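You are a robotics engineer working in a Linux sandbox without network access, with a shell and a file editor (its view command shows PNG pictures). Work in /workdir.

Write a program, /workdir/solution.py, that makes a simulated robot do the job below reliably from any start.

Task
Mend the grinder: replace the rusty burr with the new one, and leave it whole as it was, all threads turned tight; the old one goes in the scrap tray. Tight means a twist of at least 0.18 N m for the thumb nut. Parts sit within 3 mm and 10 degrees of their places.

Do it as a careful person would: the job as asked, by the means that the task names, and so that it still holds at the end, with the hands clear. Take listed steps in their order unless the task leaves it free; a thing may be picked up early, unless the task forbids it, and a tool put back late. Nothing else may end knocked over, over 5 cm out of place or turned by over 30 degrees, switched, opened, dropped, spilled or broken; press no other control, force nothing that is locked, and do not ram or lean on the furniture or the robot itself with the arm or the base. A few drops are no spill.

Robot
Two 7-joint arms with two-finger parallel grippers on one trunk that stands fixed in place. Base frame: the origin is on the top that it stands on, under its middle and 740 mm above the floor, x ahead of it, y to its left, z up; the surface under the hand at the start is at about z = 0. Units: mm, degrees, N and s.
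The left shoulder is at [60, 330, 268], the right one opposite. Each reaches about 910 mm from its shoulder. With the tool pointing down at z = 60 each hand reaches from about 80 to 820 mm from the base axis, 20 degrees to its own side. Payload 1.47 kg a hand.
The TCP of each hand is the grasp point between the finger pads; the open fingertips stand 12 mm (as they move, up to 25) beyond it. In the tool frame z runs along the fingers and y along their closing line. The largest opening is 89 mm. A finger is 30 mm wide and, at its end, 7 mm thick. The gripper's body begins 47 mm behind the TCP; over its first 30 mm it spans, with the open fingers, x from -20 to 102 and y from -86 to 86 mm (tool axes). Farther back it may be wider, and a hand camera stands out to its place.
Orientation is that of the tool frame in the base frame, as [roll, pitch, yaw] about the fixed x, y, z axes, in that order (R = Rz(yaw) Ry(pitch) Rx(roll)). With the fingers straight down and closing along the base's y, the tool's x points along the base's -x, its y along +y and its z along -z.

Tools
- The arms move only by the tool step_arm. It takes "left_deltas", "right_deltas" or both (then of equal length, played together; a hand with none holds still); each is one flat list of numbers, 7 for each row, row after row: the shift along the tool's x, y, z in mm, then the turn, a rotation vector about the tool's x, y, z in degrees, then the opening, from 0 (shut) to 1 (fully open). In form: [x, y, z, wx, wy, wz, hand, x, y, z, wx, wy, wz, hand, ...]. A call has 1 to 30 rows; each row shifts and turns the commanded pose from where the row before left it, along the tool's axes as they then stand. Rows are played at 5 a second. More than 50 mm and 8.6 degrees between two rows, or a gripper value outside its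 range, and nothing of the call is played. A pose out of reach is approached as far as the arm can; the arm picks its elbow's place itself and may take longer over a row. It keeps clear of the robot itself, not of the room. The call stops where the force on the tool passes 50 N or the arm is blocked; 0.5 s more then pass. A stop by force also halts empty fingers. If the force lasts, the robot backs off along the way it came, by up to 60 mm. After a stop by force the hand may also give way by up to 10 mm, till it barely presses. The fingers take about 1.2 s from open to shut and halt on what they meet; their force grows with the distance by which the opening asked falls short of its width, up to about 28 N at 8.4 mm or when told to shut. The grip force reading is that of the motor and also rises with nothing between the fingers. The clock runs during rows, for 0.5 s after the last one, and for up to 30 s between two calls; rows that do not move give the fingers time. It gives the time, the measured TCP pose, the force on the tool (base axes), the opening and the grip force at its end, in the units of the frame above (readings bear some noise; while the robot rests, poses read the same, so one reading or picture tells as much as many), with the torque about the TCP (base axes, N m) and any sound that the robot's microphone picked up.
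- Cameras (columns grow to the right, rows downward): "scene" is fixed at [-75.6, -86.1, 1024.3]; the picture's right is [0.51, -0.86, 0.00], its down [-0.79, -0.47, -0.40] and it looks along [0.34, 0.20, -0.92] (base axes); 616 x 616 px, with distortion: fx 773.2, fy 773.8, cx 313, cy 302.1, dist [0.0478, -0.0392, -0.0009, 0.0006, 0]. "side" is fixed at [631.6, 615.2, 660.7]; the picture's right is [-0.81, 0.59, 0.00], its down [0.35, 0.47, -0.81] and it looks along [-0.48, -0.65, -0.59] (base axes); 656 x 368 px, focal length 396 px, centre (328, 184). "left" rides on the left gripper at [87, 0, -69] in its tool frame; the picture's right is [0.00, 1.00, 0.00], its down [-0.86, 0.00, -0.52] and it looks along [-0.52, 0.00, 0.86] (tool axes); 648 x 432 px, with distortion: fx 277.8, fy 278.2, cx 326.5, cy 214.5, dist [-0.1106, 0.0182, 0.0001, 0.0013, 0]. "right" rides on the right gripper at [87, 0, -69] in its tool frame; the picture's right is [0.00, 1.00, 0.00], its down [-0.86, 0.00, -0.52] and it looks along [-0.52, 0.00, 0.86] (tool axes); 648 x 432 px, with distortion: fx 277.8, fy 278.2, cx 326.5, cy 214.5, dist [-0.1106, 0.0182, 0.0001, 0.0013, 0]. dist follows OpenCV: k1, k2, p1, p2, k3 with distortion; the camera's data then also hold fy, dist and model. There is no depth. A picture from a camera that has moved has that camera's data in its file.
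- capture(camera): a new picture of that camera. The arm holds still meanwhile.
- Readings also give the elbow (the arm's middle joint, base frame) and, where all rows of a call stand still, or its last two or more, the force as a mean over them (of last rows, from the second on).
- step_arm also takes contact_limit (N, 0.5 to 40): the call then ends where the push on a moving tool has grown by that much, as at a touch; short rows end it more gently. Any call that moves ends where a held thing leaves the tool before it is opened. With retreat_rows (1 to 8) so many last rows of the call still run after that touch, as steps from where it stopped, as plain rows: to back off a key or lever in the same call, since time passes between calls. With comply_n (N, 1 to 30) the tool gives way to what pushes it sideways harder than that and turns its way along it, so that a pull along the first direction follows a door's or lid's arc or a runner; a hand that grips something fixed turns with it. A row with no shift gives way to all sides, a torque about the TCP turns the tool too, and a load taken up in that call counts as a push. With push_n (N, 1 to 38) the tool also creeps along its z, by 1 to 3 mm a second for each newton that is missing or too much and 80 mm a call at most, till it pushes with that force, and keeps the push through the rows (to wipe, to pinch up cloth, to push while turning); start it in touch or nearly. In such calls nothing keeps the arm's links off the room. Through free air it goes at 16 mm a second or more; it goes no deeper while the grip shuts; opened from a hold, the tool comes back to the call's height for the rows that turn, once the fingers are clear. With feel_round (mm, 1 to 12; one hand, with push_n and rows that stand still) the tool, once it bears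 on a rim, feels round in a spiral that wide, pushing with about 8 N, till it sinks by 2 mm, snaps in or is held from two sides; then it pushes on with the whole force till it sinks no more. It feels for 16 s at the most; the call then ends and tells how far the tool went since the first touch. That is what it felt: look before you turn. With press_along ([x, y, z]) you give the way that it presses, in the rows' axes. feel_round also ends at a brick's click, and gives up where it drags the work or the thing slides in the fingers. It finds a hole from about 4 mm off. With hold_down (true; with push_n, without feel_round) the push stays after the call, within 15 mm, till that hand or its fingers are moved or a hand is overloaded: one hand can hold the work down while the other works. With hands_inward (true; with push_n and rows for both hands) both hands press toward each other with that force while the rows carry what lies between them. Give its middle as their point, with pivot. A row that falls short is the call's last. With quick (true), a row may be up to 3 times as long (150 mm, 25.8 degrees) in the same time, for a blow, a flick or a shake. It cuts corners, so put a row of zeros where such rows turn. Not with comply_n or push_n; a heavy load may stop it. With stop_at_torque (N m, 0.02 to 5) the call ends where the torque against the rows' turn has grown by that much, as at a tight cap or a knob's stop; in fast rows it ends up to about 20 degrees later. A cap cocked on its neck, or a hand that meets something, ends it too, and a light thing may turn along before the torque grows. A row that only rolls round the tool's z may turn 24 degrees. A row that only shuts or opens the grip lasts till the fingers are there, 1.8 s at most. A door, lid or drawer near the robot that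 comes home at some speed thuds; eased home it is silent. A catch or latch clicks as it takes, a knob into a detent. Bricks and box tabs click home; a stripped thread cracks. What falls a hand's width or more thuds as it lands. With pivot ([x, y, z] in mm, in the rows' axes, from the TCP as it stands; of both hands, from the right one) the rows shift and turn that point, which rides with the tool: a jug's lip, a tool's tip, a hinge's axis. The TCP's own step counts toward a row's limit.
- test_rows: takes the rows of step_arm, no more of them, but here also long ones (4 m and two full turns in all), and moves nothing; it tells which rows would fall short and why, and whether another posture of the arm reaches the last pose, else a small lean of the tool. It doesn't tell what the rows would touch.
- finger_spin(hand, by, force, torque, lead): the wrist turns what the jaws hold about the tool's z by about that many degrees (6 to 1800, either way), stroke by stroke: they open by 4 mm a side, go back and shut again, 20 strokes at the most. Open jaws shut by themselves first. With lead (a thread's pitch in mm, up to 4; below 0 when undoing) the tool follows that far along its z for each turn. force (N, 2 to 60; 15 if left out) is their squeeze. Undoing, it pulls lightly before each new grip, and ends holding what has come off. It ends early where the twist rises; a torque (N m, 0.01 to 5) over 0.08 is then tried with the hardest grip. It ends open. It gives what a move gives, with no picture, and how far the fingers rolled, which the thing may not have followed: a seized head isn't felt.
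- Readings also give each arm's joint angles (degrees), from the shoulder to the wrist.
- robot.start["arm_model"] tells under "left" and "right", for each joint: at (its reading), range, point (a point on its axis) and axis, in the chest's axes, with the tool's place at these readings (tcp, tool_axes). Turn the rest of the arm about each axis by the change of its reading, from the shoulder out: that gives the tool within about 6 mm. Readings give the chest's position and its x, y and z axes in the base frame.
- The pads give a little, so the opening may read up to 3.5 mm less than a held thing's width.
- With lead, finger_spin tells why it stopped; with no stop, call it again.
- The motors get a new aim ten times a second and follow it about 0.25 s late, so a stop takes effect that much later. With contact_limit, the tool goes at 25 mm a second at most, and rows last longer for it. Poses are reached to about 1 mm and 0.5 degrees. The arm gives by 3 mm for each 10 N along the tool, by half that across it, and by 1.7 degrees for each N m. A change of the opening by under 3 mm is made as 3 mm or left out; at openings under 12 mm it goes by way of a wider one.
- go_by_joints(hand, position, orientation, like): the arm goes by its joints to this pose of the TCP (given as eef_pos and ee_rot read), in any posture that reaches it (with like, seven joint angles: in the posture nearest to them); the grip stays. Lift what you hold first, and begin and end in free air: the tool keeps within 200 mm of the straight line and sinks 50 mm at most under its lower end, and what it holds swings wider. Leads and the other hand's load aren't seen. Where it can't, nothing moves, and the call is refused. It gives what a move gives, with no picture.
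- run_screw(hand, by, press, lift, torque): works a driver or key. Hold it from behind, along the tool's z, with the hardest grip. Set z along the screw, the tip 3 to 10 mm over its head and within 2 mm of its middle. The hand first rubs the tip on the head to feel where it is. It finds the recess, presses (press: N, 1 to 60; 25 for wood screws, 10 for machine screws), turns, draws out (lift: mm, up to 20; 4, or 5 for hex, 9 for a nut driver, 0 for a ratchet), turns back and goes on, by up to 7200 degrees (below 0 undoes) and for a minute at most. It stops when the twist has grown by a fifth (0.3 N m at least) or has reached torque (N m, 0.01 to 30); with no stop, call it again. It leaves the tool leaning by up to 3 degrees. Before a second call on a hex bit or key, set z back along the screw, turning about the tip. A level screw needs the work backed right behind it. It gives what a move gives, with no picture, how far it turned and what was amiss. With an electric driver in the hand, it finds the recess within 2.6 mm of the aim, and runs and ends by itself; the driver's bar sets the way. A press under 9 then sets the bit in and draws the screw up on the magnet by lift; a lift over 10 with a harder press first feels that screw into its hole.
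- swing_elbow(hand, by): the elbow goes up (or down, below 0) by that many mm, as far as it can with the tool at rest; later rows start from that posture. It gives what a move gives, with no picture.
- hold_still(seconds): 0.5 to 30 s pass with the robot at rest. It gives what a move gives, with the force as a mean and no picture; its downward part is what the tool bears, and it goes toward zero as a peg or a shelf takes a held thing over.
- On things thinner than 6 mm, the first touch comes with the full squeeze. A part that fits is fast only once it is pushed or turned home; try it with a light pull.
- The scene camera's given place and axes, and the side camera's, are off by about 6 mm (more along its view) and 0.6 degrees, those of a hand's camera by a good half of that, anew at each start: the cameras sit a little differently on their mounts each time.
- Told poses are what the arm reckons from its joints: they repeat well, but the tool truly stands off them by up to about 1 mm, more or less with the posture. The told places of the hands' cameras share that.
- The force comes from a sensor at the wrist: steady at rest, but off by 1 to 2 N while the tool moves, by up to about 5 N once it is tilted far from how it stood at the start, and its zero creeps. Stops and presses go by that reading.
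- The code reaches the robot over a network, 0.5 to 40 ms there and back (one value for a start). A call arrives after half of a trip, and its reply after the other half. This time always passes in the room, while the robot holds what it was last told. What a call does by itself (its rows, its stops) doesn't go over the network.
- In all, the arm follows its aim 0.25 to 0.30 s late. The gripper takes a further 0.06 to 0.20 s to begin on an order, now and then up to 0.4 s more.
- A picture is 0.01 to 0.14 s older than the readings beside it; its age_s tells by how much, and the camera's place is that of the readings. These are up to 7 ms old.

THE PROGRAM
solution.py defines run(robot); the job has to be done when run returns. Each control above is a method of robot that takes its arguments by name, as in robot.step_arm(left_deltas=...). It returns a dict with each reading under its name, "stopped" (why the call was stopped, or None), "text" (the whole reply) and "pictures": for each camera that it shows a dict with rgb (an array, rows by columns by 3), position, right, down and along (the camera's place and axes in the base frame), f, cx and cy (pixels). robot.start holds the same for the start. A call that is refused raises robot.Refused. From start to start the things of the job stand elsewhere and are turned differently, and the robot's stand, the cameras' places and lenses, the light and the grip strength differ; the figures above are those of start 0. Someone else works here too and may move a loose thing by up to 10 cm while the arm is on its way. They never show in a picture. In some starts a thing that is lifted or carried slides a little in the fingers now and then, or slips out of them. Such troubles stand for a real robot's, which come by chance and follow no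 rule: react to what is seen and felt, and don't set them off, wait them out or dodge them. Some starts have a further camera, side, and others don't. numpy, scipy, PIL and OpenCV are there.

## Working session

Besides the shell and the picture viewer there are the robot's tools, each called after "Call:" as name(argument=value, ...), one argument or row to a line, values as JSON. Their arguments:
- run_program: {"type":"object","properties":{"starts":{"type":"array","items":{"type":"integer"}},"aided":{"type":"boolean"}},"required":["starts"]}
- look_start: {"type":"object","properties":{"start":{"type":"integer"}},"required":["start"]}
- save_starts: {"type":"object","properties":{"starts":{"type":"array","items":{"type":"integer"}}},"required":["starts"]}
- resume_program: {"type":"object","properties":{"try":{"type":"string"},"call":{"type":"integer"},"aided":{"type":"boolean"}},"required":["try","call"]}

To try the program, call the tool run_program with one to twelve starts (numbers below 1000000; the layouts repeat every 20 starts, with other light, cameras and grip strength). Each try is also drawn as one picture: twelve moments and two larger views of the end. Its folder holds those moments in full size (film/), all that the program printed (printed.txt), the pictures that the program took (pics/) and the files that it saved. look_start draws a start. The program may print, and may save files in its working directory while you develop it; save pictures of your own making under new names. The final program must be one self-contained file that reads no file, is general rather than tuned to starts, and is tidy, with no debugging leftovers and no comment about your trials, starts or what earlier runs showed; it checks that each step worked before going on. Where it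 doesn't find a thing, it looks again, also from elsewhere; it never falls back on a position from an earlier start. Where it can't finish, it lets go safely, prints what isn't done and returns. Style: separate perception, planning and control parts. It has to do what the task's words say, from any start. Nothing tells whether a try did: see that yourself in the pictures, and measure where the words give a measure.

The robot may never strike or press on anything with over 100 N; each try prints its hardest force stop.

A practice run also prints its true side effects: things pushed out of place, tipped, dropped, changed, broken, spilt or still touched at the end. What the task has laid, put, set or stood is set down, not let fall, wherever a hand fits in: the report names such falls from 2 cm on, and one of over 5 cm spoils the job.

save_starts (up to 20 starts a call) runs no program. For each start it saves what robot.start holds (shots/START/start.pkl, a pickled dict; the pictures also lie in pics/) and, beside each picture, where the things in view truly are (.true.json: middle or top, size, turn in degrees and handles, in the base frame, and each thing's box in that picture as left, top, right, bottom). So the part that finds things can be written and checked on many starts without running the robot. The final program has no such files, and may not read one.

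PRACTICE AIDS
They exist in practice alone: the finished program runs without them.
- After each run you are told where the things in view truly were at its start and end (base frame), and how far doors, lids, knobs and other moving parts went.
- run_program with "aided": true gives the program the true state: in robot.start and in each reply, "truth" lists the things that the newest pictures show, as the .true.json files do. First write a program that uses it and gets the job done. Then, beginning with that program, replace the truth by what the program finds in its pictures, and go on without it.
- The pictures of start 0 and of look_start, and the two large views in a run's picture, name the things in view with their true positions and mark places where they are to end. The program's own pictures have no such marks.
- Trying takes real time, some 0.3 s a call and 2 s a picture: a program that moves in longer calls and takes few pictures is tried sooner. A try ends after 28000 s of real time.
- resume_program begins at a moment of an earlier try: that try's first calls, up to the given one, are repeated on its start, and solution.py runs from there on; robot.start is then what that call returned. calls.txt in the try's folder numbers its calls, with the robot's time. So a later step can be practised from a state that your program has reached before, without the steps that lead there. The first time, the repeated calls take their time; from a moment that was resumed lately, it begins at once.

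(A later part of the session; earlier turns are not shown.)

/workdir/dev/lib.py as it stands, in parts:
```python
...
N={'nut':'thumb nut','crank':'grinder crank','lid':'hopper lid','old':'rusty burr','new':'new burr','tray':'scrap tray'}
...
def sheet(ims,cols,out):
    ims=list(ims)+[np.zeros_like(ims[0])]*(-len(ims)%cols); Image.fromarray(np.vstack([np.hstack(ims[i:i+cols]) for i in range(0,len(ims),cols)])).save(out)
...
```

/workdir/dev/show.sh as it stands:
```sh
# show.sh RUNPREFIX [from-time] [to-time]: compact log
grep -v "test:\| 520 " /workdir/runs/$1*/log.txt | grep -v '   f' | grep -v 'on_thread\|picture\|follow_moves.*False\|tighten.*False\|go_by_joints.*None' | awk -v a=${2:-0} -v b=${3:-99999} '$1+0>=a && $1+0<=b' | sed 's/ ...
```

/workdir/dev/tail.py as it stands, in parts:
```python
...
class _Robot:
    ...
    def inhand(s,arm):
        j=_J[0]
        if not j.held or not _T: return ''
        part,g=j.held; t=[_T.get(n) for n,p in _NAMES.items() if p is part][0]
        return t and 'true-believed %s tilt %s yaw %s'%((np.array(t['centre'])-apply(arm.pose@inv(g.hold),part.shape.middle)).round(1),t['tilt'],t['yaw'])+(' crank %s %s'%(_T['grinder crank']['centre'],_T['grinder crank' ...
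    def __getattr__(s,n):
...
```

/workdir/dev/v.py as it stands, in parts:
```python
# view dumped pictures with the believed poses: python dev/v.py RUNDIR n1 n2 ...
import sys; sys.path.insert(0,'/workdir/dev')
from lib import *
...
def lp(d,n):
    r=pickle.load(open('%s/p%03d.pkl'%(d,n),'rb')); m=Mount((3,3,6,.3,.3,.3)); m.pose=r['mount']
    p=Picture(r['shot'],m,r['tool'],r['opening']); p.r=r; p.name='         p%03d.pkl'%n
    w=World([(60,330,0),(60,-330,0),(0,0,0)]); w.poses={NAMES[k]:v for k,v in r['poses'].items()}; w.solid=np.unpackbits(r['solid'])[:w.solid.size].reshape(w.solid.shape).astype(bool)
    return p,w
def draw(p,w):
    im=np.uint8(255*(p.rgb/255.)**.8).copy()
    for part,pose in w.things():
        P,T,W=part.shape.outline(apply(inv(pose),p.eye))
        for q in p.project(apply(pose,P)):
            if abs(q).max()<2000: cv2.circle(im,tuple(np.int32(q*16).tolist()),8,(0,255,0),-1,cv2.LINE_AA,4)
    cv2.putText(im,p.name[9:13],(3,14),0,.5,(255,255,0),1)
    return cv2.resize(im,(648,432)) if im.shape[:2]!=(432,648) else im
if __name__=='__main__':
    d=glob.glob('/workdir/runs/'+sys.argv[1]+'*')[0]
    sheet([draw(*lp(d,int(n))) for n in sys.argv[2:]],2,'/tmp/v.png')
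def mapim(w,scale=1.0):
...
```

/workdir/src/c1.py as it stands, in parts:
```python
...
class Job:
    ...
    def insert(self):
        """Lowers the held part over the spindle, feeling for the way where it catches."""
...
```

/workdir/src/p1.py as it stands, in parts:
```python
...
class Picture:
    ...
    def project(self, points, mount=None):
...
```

Call:
run_program(
  starts=[147,118,100,101,102,103,104,107],
  aided=true,
)

```text
start 147: the program ran to its end; ended at 493 s after 371 calls; force stops 0; side effects: wm burr old was dropped, not set down; wm nut was dropped, not set down; wm crank was dropped, not set down; picture: runs/033_start147/film.png
truly, at the start (base frame, mm): new burr middle [342.0, -24.0, 28.0], turned -63.0 degrees; hopper lid middle [270.0, 70.0, 132.0], turned -90.0 degrees; grinder crank middle [270.0, 29.0, 170.0], turned -90.0 degrees; thumb nut middle [270.0, 70.0, 174.0], turned -90.0 degrees; scrap tray top [320.0, -240.0, 4.0], turned -90.0 degrees; grinder leaflet middle [541.0, 113.0, 133.0], turned -100.0 degrees; grounds drawer middle [255.0, 70.0, 24.0], slid to 0.0 (shut 0.0, open 60.0)
truly, at the end (base frame, mm): new burr middle [342.0, -24.0, 28.0], turned -63.0 degrees; hopper lid middle [350.0, 231.0, 18.0], turned -90.0 degrees; grinder crank middle [250.0, -119.0, 14.0], turned 131.0 degrees; thumb nut middle [182.0, 3.0, 10.0], turned -70.0 degrees; rusty burr middle [240.0, -162.0, 22.0], turned 117.0 degrees; scrap tray top [320.0, -242.0, 4.0], turned -89.0 degrees; porch pitcher middle [660.0, -462.0, 69.0], turned -90.0 degrees
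truly, parts that move: grounds drawer slides from 0 (shut) to 60 (open) mm: 0 at the start, 0 to 0 on the way, 0 at the end
thumb nut: dropped on purpose
crank: dropped on purpose
rusty burr: dropped on purpose
rusty burr: neither hand can get at it
Stopped: the rusty burr cannot be brought to its place. Not done: put the rusty burr in the scrap tray; fit the new burr; fit the lid; fit the crank; fit the thumb nut.
t 493 real 530 cpu 61 pics 69 tests 112

start 118: the program ran to its end; ended at 769 s after 523 calls; force stops 0; side effects: wm burr old was dropped, not set down; picture: runs/033_start118/film.png
truly, at the start (base frame, mm): new burr middle [174.0, -20.0, 28.0], turned -84.0 degrees; hopper lid middle [220.0, 120.0, 132.0], turned -90.0 degrees; grinder crank middle [220.0, 79.0, 170.0], turned -90.0 degrees; thumb nut middle [220.0, 120.0, 174.0], turned -90.0 degrees; scrap tray top [323.0, -83.0, 4.0], turned 63.0 degrees; scrap tray middle [323.0, -83.0, 14.0], turned 63.0 degrees; grinder leaflet middle [572.0, 70.0, 133.0], turned -87.0 degrees; grounds drawer middle [205.0, 120.0, 24.0], slid to 0.0 (shut 0.0, open 60.0)
truly, at the end (base frame, mm): new burr middle [174.0, -20.0, 28.0], turned -84.0 degrees; hopper lid middle [159.0, -118.0, 18.0], turned -120.0 degrees; grinder crank middle [410.0, 271.0, 12.0], turned -13.0 degrees; thumb nut middle [358.0, 123.0, 10.0], turned -141.0 degrees; rusty burr middle [276.0, -2.0, 13.0], turned -1.0 degrees; scrap tray top [323.0, -83.0, 4.0], turned 63.0 degrees; porch pitcher middle [610.0, -412.0, 69.0], turned -90.0 degrees
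truly, parts that move: grounds drawer slides from 0 (shut) to 60 (open) mm: 0 at the start, 0 to 0 on the way, 0 at the end
thumb nut: dropped on purpose
crank: dropped on purpose
rusty burr: dropped on purpose
rusty burr: neither hand can get at it
rusty burr: neither hand can get at it
rusty burr: neither hand can get at it
rusty burr: neither hand can get at it
rusty burr: neither hand can get at it
rusty burr: neither hand can get at it
rusty burr: neither hand can get at it
rusty burr: neither hand can get at it
rusty burr: neither hand can get at it
rusty burr: neither hand can get at it
rusty burr: neither hand can get at it
rusty burr: neither hand can get at it
rusty burr: neither hand can get at it
rusty burr: neither hand can get at it
Stopped: the rusty burr cannot be brought to its place. Not done: put the rusty burr in the scrap tray; fit the new burr; fit the lid; fit the crank; fit the thumb nut.
t 769 real 752 cpu 72 pics 80 tests 166

start 100: the program ran to its end; ended at 994 s after 644 calls; force stops 0; side effects: none; picture: runs/033_start100/film.png
truly, at the start (base frame, mm): new burr middle [150.0, -14.0, 28.0], turned 39.0 degrees; hopper lid middle [270.0, 120.0, 132.0], turned -90.0 degrees; grinder crank middle [270.0, 79.0, 170.0], turned -90.0 degrees; thumb nut middle [270.0, 120.0, 174.0], turned -90.0 degrees; scrap tray top [251.0, -123.0, 4.0], turned 88.0 degrees; grinder leaflet middle [534.0, 61.0, 133.0], turned -101.0 degrees; grounds drawer middle [255.0, 120.0, 24.0], slid to 0.0 (shut 0.0, open 60.0); scrap tray middle [251.0, -123.0, 14.0], turned 88.0 degrees
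truly, at the end (base frame, mm): new burr middle [179.0, 122.0, 13.0], turned -3.0 degrees; hopper lid middle [390.0, -221.0, 18.0], turned -120.0 degrees; grinder crank middle [443.0, 208.0, 14.0], turned -121.0 degrees; thumb nut middle [354.0, 20.0, 10.0], turned 150.0 degrees; rusty burr middle [253.0, -120.0, 32.0], turned -122.0 degrees; scrap tray top [251.0, -123.0, 4.0], turned 88.0 degrees
truly, parts that move: grounds drawer slides from 0 (shut) to 60 (open) mm: 0 at the start, 0 to 0 on the way, 0 at the end
thumb nut: dropped on purpose
crank: dropped on purpose
new burr: dropped on purpose
new burr: neither hand can get at it
new burr: neither hand can get at it
new burr: neither hand can get at it
new burr: neither hand can get at it
new burr: neither hand can get at it
new burr: neither hand can get at it
new burr: neither hand can get at it
new burr: neither hand can get at it
new burr: neither hand can get at it
new burr: neither hand can get at it
new burr: neither hand can get at it
new burr: neither hand can get at it
new burr: neither hand can get at it
new burr: neither hand can get at it
Stopped: the new burr cannot be brought to its place. Not done: fit the new burr; fit the lid; fit the crank; fit the thumb nut.
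t 994 real 977 cpu 143 pics 106 tests 192

start 101: the program ran to its end; ended at 553 s after 444 calls; force stops 0; side effects: none; picture: runs/033_start101/film.png
truly, at the start (base frame, mm): new burr middle [200.0, -36.0, 28.0], turned 90.0 degrees; hopper lid middle [170.0, 120.0, 132.0], turned -90.0 degrees; grinder crank middle [170.0, 79.0, 170.0], turned -90.0 degrees; thumb nut middle [170.0, 120.0, 174.0], turned -90.0 degrees; scrap tray top [220.0, -190.0, 4.0], turned -90.0 degrees; grinder leaflet middle [488.0, 35.0, 133.0], turned -100.0 degrees; grounds drawer middle [155.0, 120.0, 24.0], slid to 0.0 (shut 0.0, open 60.0)
truly, at the end (base frame, mm): new burr middle [170.0, 120.0, 94.0], turned 90.0 degrees; hopper lid middle [170.0, 121.0, 132.0], turned -135.0 degrees; grinder crank middle [168.0, 80.0, 170.0], turned -93.0 degrees; thumb nut middle [170.0, 120.0, 174.0], turned -155.0 degrees; rusty burr middle [221.0, -187.0, 32.0], turned -120.0 degrees; scrap tray top [220.0, -190.0, 4.0], turned -90.0 degrees; scrap tray middle [220.0, -190.0, 14.0], turned -90.0 degrees; grinder leaflet middle [492.0, 35.0, 133.0], turned -99.0 degrees; grounds drawer middle [155.0, 120.0, 24.0], slid to 0.0 (shut 0.0, open 60.0); clay dish middle [560.0, 650.0, 19.0], turned -90.0 degrees
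truly, parts that move: grounds drawer slides from 0 (shut) to 60 (open) mm: 0 at the start, 0 to 0 on the way, 0 at the end
crank: dropped on purpose
new burr: the fingers closed to 0 mm instead of 17
lid: dropped on purpose
lid: dropped on purpose
Done: the new burr is in, the thumb nut is tight and the rusty burr is in the scrap tray.
t 553 real 627 cpu 50 pics 41 tests 124

start 102: the program ran to its end; ended at 554 s after 3107 calls; force stops 0; side effects: none; picture: runs/033_start102/film.png
truly, at the start (base frame, mm): new burr middle [87.0, 222.0, 28.0], turned 141.0 degrees; hopper lid middle [220.0, 270.0, 132.0], turned -90.0 degrees; grinder crank middle [220.0, 229.0, 170.0], turned -90.0 degrees; thumb nut middle [220.0, 270.0, 174.0], turned -90.0 degrees; scrap tray top [270.0, -40.0, 4.0], turned -90.0 degrees; scrap tray middle [270.0, -40.0, 14.0], turned -90.0 degrees; grounds drawer middle [205.0, 270.0, 24.0], slid to 0.0 (shut 0.0, open 60.0)
truly, at the end (base frame, mm): new burr middle [220.0, 270.0, 94.0], turned 0.0 degrees; hopper lid middle [421.0, -89.0, 18.0], turned -120.0 degrees; grinder crank middle [241.0, 110.0, 20.0], turned -180.0 degrees; thumb nut middle [341.0, 150.0, 10.0], turned -99.0 degrees; rusty burr middle [267.0, -36.0, 32.0], turned -120.0 degrees; scrap tray top [270.0, -40.0, 4.0], turned -90.0 degrees; grounds drawer middle [205.0, 270.0, 24.0], slid to 0.0 (shut 0.0, open 60.0); scrap tray middle [270.0, -40.0, 14.0], turned -90.0 degrees; grinder leaflet middle [576.0, 212.0, 133.0], turned -98.0 degrees
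truly, parts that move: grounds drawer slides from 0 (shut) to 60 (open) mm: 0 at the start, 0 to 0 on the way, 0 at the end
new burr: dropped on purpose
new burr: dropped on purpose
new burr: it did not stay where it was set down
new burr: the arm was stopped (out of reach)
Stopped: the new burr cannot be brought to its place. Not done: fit the new burr; fit the lid; fit the crank; fit the thumb nut.
The hand could not be drawn clear: the arm was stopped (out of reach).
t 554 real 1352 cpu 88 pics 41 tests 2800

start 103: the program ran to its end; ended at 423 s after 330 calls; force stops 0; side effects: none; picture: runs/033_start103/film.png
truly, at the start (base frame, mm): new burr middle [345.0, -3.0, 28.0], turned 38.0 degrees; hopper lid middle [270.0, 120.0, 132.0], turned -90.0 degrees; grinder crank middle [270.0, 79.0, 170.0], turned -90.0 degrees; thumb nut middle [270.0, 120.0, 174.0], turned -90.0 degrees; scrap tray top [209.0, -38.0, 4.0], turned 20.0 degrees; grounds drawer middle [255.0, 120.0, 24.0], slid to 0.0 (shut 0.0, open 60.0); grinder leaflet middle [612.0, 162.0, 133.0], turned -87.0 degrees
truly, at the end (base frame, mm): new burr middle [345.0, -3.0, 28.0], turned 38.0 degrees; hopper lid middle [391.0, -119.0, 18.0], turned -120.0 degrees; grinder crank middle [406.0, 23.0, 12.0], turned -136.0 degrees; thumb nut middle [431.0, 101.0, 10.0], turned 90.0 degrees; rusty burr middle [267.0, 103.0, 124.0], turned -102.0 degrees; scrap tray top [209.0, -38.0, 4.0], turned 20.0 degrees
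truly, parts that move: grounds drawer slides from 0 (shut) to 60 (open) mm: 0 at the start, 0 to 0 on the way, 0 at the end
crank: dropped on purpose
rusty burr: dropped on purpose
Stopped: the rusty burr cannot be brought to its place. Not done: put the rusty burr in the scrap tray; fit the new burr; fit the lid; fit the crank; fit the thumb nut.
t 423 real 469 cpu 51 pics 56 tests 98

start 104: the program ran to its end; ended at 1133 s after 803 calls; force stops 0; side effects: none; picture: runs/033_start104/film.png
truly, at the start (base frame, mm): new burr middle [387.0, 89.0, 28.0], turned -70.0 degrees; hopper lid middle [220.0, 170.0, 132.0], turned -90.0 degrees; grinder crank middle [220.0, 129.0, 170.0], turned -90.0 degrees; thumb nut middle [220.0, 170.0, 174.0], turned -90.0 degrees; scrap tray top [270.0, -140.0, 4.0], turned -90.0 degrees; grinder leaflet middle [570.0, 44.0, 133.0], turned -93.0 degrees; scrap tray middle [270.0, -140.0, 14.0], turned -90.0 degrees; grounds drawer middle [205.0, 170.0, 24.0], slid to 0.0 (shut 0.0, open 60.0)
truly, at the end (base frame, mm): new burr middle [220.0, 170.0, 94.0], turned -90.0 degrees; hopper lid middle [220.0, 171.0, 132.0], turned -90.0 degrees; grinder crank middle [220.0, 128.0, 166.0], turned -90.0 degrees; thumb nut middle [453.0, 67.0, 14.0], turned 41.0 degrees; rusty burr middle [268.0, -118.0, 17.0], turned 176.0 degrees; scrap tray top [270.0, -140.0, 4.0], turned -90.0 degrees
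truly, parts that move: grounds drawer slides from 0 (shut) to 60 (open) mm: 0 at the start, 0 to 0 on the way, 0 at the end
lid: dropped on purpose
rusty burr: dropped on purpose
rusty burr: dropped on purpose
crank: dropped on purpose
crank: dropped on purpose
thumb nut: dropped on purpose
thumb nut: neither hand can get at it
thumb nut: neither hand can get at it
thumb nut: neither hand can get at it
thumb nut: neither hand can get at it
thumb nut: neither hand can get at it
thumb nut: neither hand can get at it
thumb nut: neither hand can get at it
thumb nut: neither hand can get at it
thumb nut: neither hand can get at it
thumb nut: neither hand can get at it
thumb nut: neither hand can get at it
thumb nut: neither hand can get at it
thumb nut: neither hand can get at it
thumb nut: neither hand can get at it
Stopped: the thumb nut cannot be brought to its place. Not done: fit the thumb nut.
t 1133 real 1076 cpu 96 pics 117 tests 226

start 107: the program ran to its end; ended at 919 s after 1219 calls; force stops 0; side effects: none; picture: runs/033_start107/film.png
truly, at the start (base frame, mm): new burr middle [342.0, -24.0, 28.0], turned -63.0 degrees; hopper lid middle [270.0, 70.0, 132.0], turned -90.0 degrees; grinder crank middle [270.0, 29.0, 170.0], turned -90.0 degrees; thumb nut middle [270.0, 70.0, 174.0], turned -90.0 degrees; scrap tray top [320.0, -240.0, 4.0], turned -90.0 degrees; grinder leaflet middle [541.0, 113.0, 133.0], turned -100.0 degrees; grounds drawer middle [255.0, 70.0, 24.0], slid to 0.0 (shut 0.0, open 60.0); scrap tray middle [320.0, -240.0, 14.0], turned -90.0 degrees
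truly, at the end (base frame, mm): new burr middle [370.0, 191.0, 13.0], turned 104.0 degrees; hopper lid middle [131.0, -3.0, 26.0], turned -179.0 degrees; grinder crank middle [253.0, -90.0, 20.0], turned 0.0 degrees; thumb nut middle [132.0, 20.0, 14.0], turned 129.0 degrees; rusty burr middle [319.0, -233.0, 32.0], turned -120.0 degrees; scrap tray top [320.0, -240.0, 4.0], turned -90.0 degrees; grinder leaflet middle [541.0, 113.0, 133.0], turned -100.0 degrees; grounds drawer middle [255.0, 70.0, 24.0], slid to 0.0 (shut 0.0, open 60.0)
truly, parts that move: grounds drawer slides from 0 (shut) to 60 (open) mm: 0 at the start, 0 to 0 on the way, 0 at the end
thumb nut: dropped on purpose
lid: dropped on purpose
new burr: dropped on purpose
new burr: dropped on purpose
Stopped: the new burr cannot be brought to its place. Not done: fit the new burr; fit the lid; fit the crank; fit the thumb nut.
t 919 real 1245 cpu 91 pics 125 tests 589
```

```bash
cd /workdir && cat > dev/last.py <<'E'
# last.py RUN:part ... : best close picture of the part near the end, with overlays
import sys; sys.path.insert(0,'/workdir/dev')
from v import *
ims=[]
for a in sys.argv[1:]:
    r,k=a.split(':'); d=glob.glob('/workdir/runs/'+r+'*')[0]; n=len(glob.glob(d+'/p0*.pkl'))+len(glob.glob(d+'/p1*.pkl'))
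    T=lp(d,n)[0].r['truth'][N[k]]; c=np.array(T['centre'],float); best=[]
    for m in range(n,max(n-14,0),-1):
        p,w=lp(d,m); q=p.project(c)
        if 60<q[0]<590 and 50<q[1]<330 and p.rgb.shape[0]==432: best.append((abs(norm(p.eye-c)-190),m,p,w,q))
    print(a,T['centre'],T['yaw'],T['tilt'])
    for _,m,p,w,q in sorted(best,key=lambda b:b[0])[:2]:
        im=draw(p,w); x=int(np.clip(q[0]-160,0,328)); y=int(np.clip(q[1]-140,0,152)); im=im[y:y+280,x:x+320].copy(); cv2.putText(im,a[9:]+' %d'%m,(3,14),0,.5,(255,255,0),1); ims.append(im)
sheet(ims,4,'/tmp/v.png')
E
python dev/last.py 033_start147:old 033_start118:old 033_start100:new 033_start103:old 033_start104:nut 033_start107:new; grep -h DROPPED runs/033*/log.txt | wc -l
```

```text
033_start147:old [240.0, -162.0, 22.0] 117.0 119
033_start118:old [276.0, -2.0, 13.0] -1.0 98
033_start100:new [179.0, 122.0, 13.0] -3.0 98
033_start103:old [267.0, 103.0, 124.0] -102.0 11
033_start104:nut [453.0, 67.0, 14.0] 41.0 90
033_start107:new [370.0, 191.0, 13.0] 104.0 98
26
```

View /tmp/v.png

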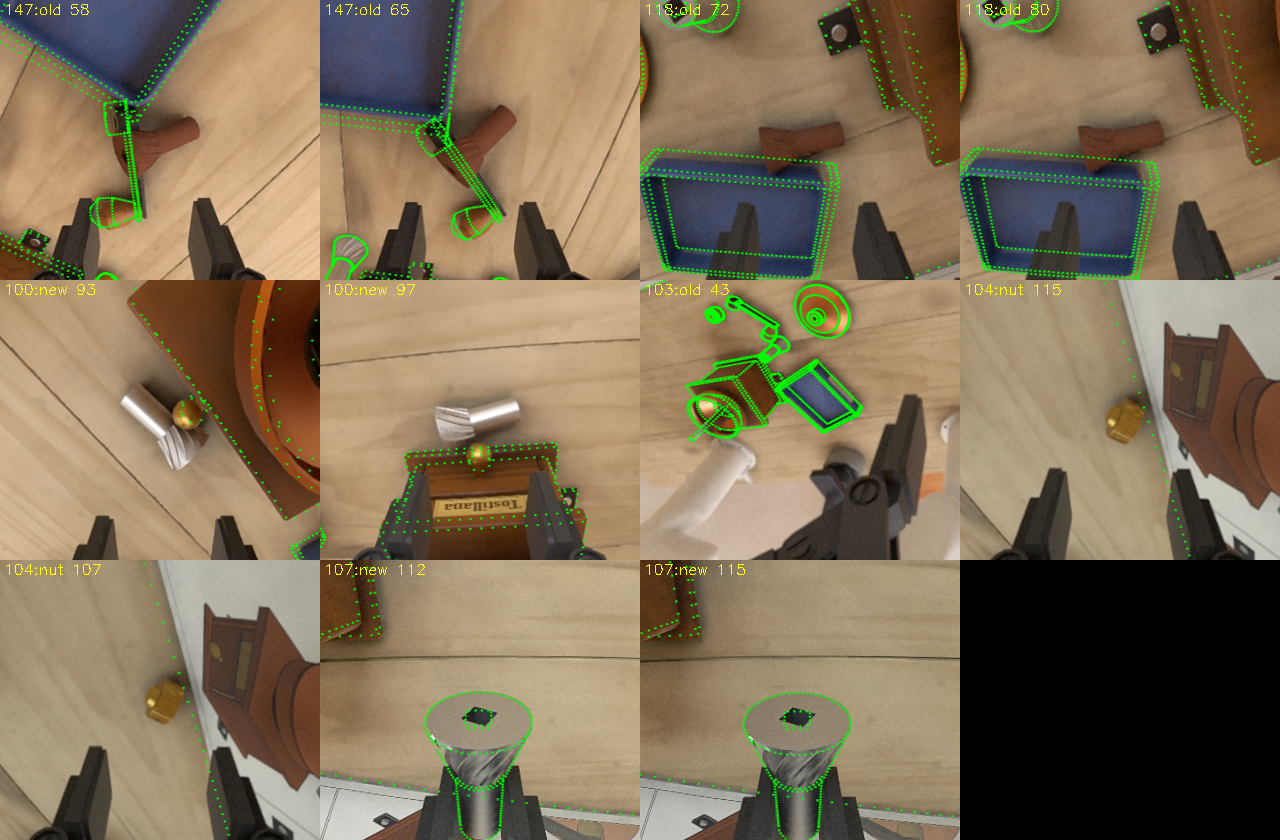

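```bash
cd /workdir && W=170 bash dev/show.sh 033_start107 | grep -v "sightings\|confirm \(thumb\|scrap\|lid\|crank\|rusty\)\|examine\|find" | awk '/DROPPED new/{c++} c>=2' | head -32; echo; W=170 bash dev/show.sh 033_start102 | grep -v "sightings\|confirm \(thumb\|scrap\|lid\|crank\|rusty\)\|examine\|find" | awk '/DROPPED new/{c++} c>=2' | head -34
```

```text
 447.3 DROPPED new burr aside 0 of 2
 447.3 lower aside RAISED Mishap('dropped on purpose')
 447.3 set_down aside RAISED Mishap('dropped on purpose')
 449.8 free_hand -> None
 461.9 reconcile new burr (pic48 pic49 pic50) ([347.2 185.4 17.2 y-175 t99] [361.9 198.1 17.3 y77 t100] [405.8 190.1 16.7 y7 t98]) -> (0.70 [346.9 185 17.4 y-178 t99])
 461.9 plan new burr seat [375.6 186.6 119.5 y-16 t180] -> Plan(aside hold[-17.4 0 42.2 y-0 l96] n28)
 471.5 confirm new burr pic51 [346.9 185 17.4 y-178 t99] -> [347 184.8 17 y-179 t99] 0.66 true-seen [-1.7 -0.5  0.5] yaw -96 tilt 98
 477 pick new burr Plan(aside hold[-17.4 0 42.2 y-0 l96] n28) -> True
 479.1 carry aside -> [388.2 191 28 y180 t178]
 484.4 lower aside -> [388.2 191 28 y180 t178]
 488.1 confirm new burr pic53 [343.7 191 16.6 y-180 t98] -> [344.3 182.6 17.1 y-174 t99] 0.69 true-seen [-2.  -0.6  0.4] yaw -129 tilt 98
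 488.1 set_down aside -> None
 488.1 plan new burr seat [389.7 191 72.7 y-180 t178] -> Plan(aside hold[-17.4 0 42.2 y-0 l96] n1)
 490.8 confirm new burr pic54 [344.3 182.6 17.1 y-174 t99] -> [344.2 182.4 17.1 y-171 t99] 0.73 true-seen [-1.9 -0.6  0.4] yaw -129 tilt 98
 497.8 pick new burr Plan(aside hold[-17.4 0 42.2 y-0 l96] n1) -> True
 499.8 carry aside -> [387.7 191 28 y180 t178]
 505.1 lower aside -> [387.7 191 28 y180 t178]
 508.6 confirm new burr pic56 [343.7 191 16.6 y180 t98] -> [344.6 185.4 17 y179 t99] 0.66 true-seen [-2.4 -1.1  0.5] yaw 120 tilt 98
 508.6 set_down aside -> None
 508.6 plan new burr seat [389.2 191 73.2 y180 t178] -> Plan(aside hold[-17.4 0 42.2 y-0 l96] n1)
 511.2 confirm new burr pic57 [344.6 185.4 17 y179 t99] -> [344.7 185.5 16.8 y176 t99] 0.71 true-seen [-2.4 -1.2  0.6] yaw 120 tilt 98
 518.1 pick new burr Plan(aside hold[-17.4 0 42.2 y-0 l96] n1) -> True
 519.4 carry aside -> [387.3 191 28 y180 t178]
 524.5 lower aside -> [387.3 191 28 y180 t178]
 528 confirm new burr pic59 [343.7 191 16.6 y180 t98] -> [343.1 189.5 16.9 y178 t99] 0.65 true-seen [-1.9 -1.1  0.5] yaw 111 tilt 98
 528 set_down aside -> None
 528 plan new burr seat [388.8 191 72.9 y180 t178] -> Plan(aside hold[-17.4 0 42.2 y0 l96] n1)
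 530.6 confirm new burr pic60 [343.1 189.5 16.9 y178 t99] -> [343.3 189.4 16.8 y177 t99] 0.65 true-seen [-2.1 -1.2  0.7] yaw 111 tilt 98
 535.2 pick new burr Plan(aside hold[-17.4 0 42.2 y0 l96] n1) -> True
 536.6 carry aside -> [387.4 191 28 y-180 t178]
 541.7 lower aside -> [387.4 191 28 y-180 t178]
 545.2 confirm new burr pic62 [343.7 191 16.6 y180 t98] -> [343.7 191.1 17.1 y178 t99] 0.64 true-seen [-2.4 -0.5  0.4] yaw 109 tilt 98

 340.7 DROPPED new burr seat 5 of 12
 340.7 insert RAISED Mishap('dropped on purpose')
 343.2 free_hand -> None
 372.1 reconcile new burr (pic28 pic29 pic30) ([294.2 142.2 14.2 y17 t93] [293.4 170 15.5 y34 t96] [294.4 167.7 15.7 y1 t96]) -> (0.47 [294.3 169.1 16.3 y29 t98])
 372.1 plan new burr seat [265.8 142.2 119.5 y166 t180] -> Plan(aside hold[-18.4 0 51.3 y0 l64] n21)
 380.5 confirm new burr pic31 [294.3 169.1 16.3 y29 t98] -> [295.2 168.8 16.5 y27 t99] 0.61 true-seen [-1.3 -0.5  0.9] yaw 125 tilt 98
 385.5 pick new burr Plan(aside hold[-18.4 0 51.3 y0 l64] n21) -> True
 390.6 carry aside -> [400.4 77 61.4 y-90 t128]
 396.2 lower aside -> [400.4 77 61.4 y-90 t128]
 399.5 confirm new burr pic33 [400.3 84.2 4 y90 t0] -> None 0.23 
 399.5 set_down aside RAISED Mishap('it did not stay where it was set down')
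 400.9 free_hand -> None
 413.3 reconcile new burr (pic35 pic36 pic37) ([399.8 85.7 0 y54 t0] [408.5 84.1 16.4 y8 t97] [394.2 73.3 17 y-111 t99]) -> (0.61 [399.6 85.9 0 y51 t0])
 413.3 plan new burr seat [399.9 85.8 134.9 y126 t180] -> Plan(seat hold[0 0 68 y-90 l0] n3)
 417.5 confirm new burr pic38 [399.6 85.9 0 y51 t0] -> [399 86.2 0 y48 t0] 0.66 true-seen [-0.  -1.2 -0.1] yaw -41 tilt 0
 422.9 pick new burr Plan(seat hold[0 0 68 y-90 l0] n3) -> True
 426.6 carry seat -> [220.4 270.1 134 y180 t180]
 447.7 insert RAISED OutOfReach('the arm was stopped (out of reach)')
 448.7 free_hand -> None
 551.9 free_hand -> None
```

```bash
cd /workdir && grep -v "test:" runs/033_start102*/log.txt | awk '$1+0>=426 && $1+0<=455' | sed 's/true-believed//; s/-0\.0 /0 /g' | cut -c1-250 | head -24; grep "test:" runs/033_start102*/log.txt | awk '$1+0>=448' | head -3 | cut -c1-220;  grep "test:" runs/033_start107*/log.txt | awk '$1+0>=488 && $1+0<=489' | cut -c1-200 | head -20; python dev/v.py 033_start102 33 31
```

```text
 426.6    f15  [219.5 270.1 253.7 y-0 l0] err [-0.9  0.  -0.3] F [ 0.1 -0.1 -0.5] Tz 0.01 w 17.3   [ 0.6 -0.1  0.1] tilt 0 yaw 0.0
 426.6 carry seat -> [220.4 270.1 134.0 y180 t180] cpu0.0
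 427.4    f1  [220.4 270.5 253.9 y-0 l0] err [ 0.   0.4 -0.1] F [ 0.   0.3 -1.1] Tz 0.01 w 17.3   [ 0.6 -0.4 -0.1] tilt 0 yaw 0.0
 432.8    f32 {'contact_limit': 5} [219.5 270.1 167.4 y-0 l0] err [-0.9  0.  39.4] F [-2.8  1.2 -1.4] Tz -0.01 w 17.3 stopped in row 24 (right hand): the force on the tool changed by as mu  [ 0.5 -0.   0.4] tilt 1 yaw 0.0
 444.2    f2 {'push_n': 5, 'feel_round': 3.0} [219.7 270.5 133.5 y-0 l0] err [ -0.7   0.4 -33.9] F [-1.3  0.3  0.4] Tz 0.0 w 17.3 stopped in row 2 (right hand): it sank and bears again, or is held fro  [ 0.2 -0.4  0.3] tilt 0 yaw 0.0
 445.4    f2 {'contact_limit': 5} [219.7 270.5 133.5 y-0 l0] err [0.  0.  5.5] F [-0.6  0.5  0.5] Tz 0.0 w 17.3 stopped in row 2 (right hand): the force on the tool changed by as muc  [ 0.2 -0.4  0.3] tilt 0 yaw 0.0
 446.5    f1  [219.7 270.5 133.4 y-0 l0] err [ 0.   0.  -0.1] F [-0.1  0.7  0. ] Tz 0.01 w 33.6   [ 0.2 -0.4  0.4] tilt 0 yaw 0.0
 447.7    f8  [219.8 270.5 172.5 y-0 l0] err [  0.5  -0.2 -77. ] F [0.  0.4 0. ] Tz 0.0 w 33.6  
 447.7 insert RAISED OutOfReach('the arm was stopped (out of reach)')
 448.7    f1  [219.9 270.5 172.5 y-0 l0] err [0.1 0.  0. ] F [ 0.   0.6 -0.1] Tz 0.0 w 43.7  
 448.7 free_hand -> None cpu0.0
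 451.1    f36  [219.8 270.5 172.5 y-0 l0] err [ -0.5   0.4 -87.5] F [0.  0.7 0.1] Tz 0.0 w 43.7  
 452.1    f40  [219.8 270.5 172.5 y-0 l0] err [ -0.5   0.4 -87.5] F [ 0.   0.8 -0.1] Tz 0.01 w 43.7  
 454.7    f34  [219.8 270.5 172.5 y-0 l0] err [-244.3  453.4 -227.5] F [-0.1  0.6  0. ] Tz 0.01 w 43.7  
 448.7       test: right hand would fall short: row 1 (row 1: the arm would meet the other arm; short by 30.0 mm and 0.0 degrees; another posture of the arm reaches the la
 448.7       test: right hand would fall short: row 1, 2 (row 1: the arm would meet the other arm; short by 44.0 mm and 2.0 degrees; another posture of the arm reaches the la
 448.7       test: right hand would fall short: row 1, 2, 3 (row 1: the arm would meet the other arm; short by 44.0 mm and 0.0 degrees; another posture of the arm reaches the la
```

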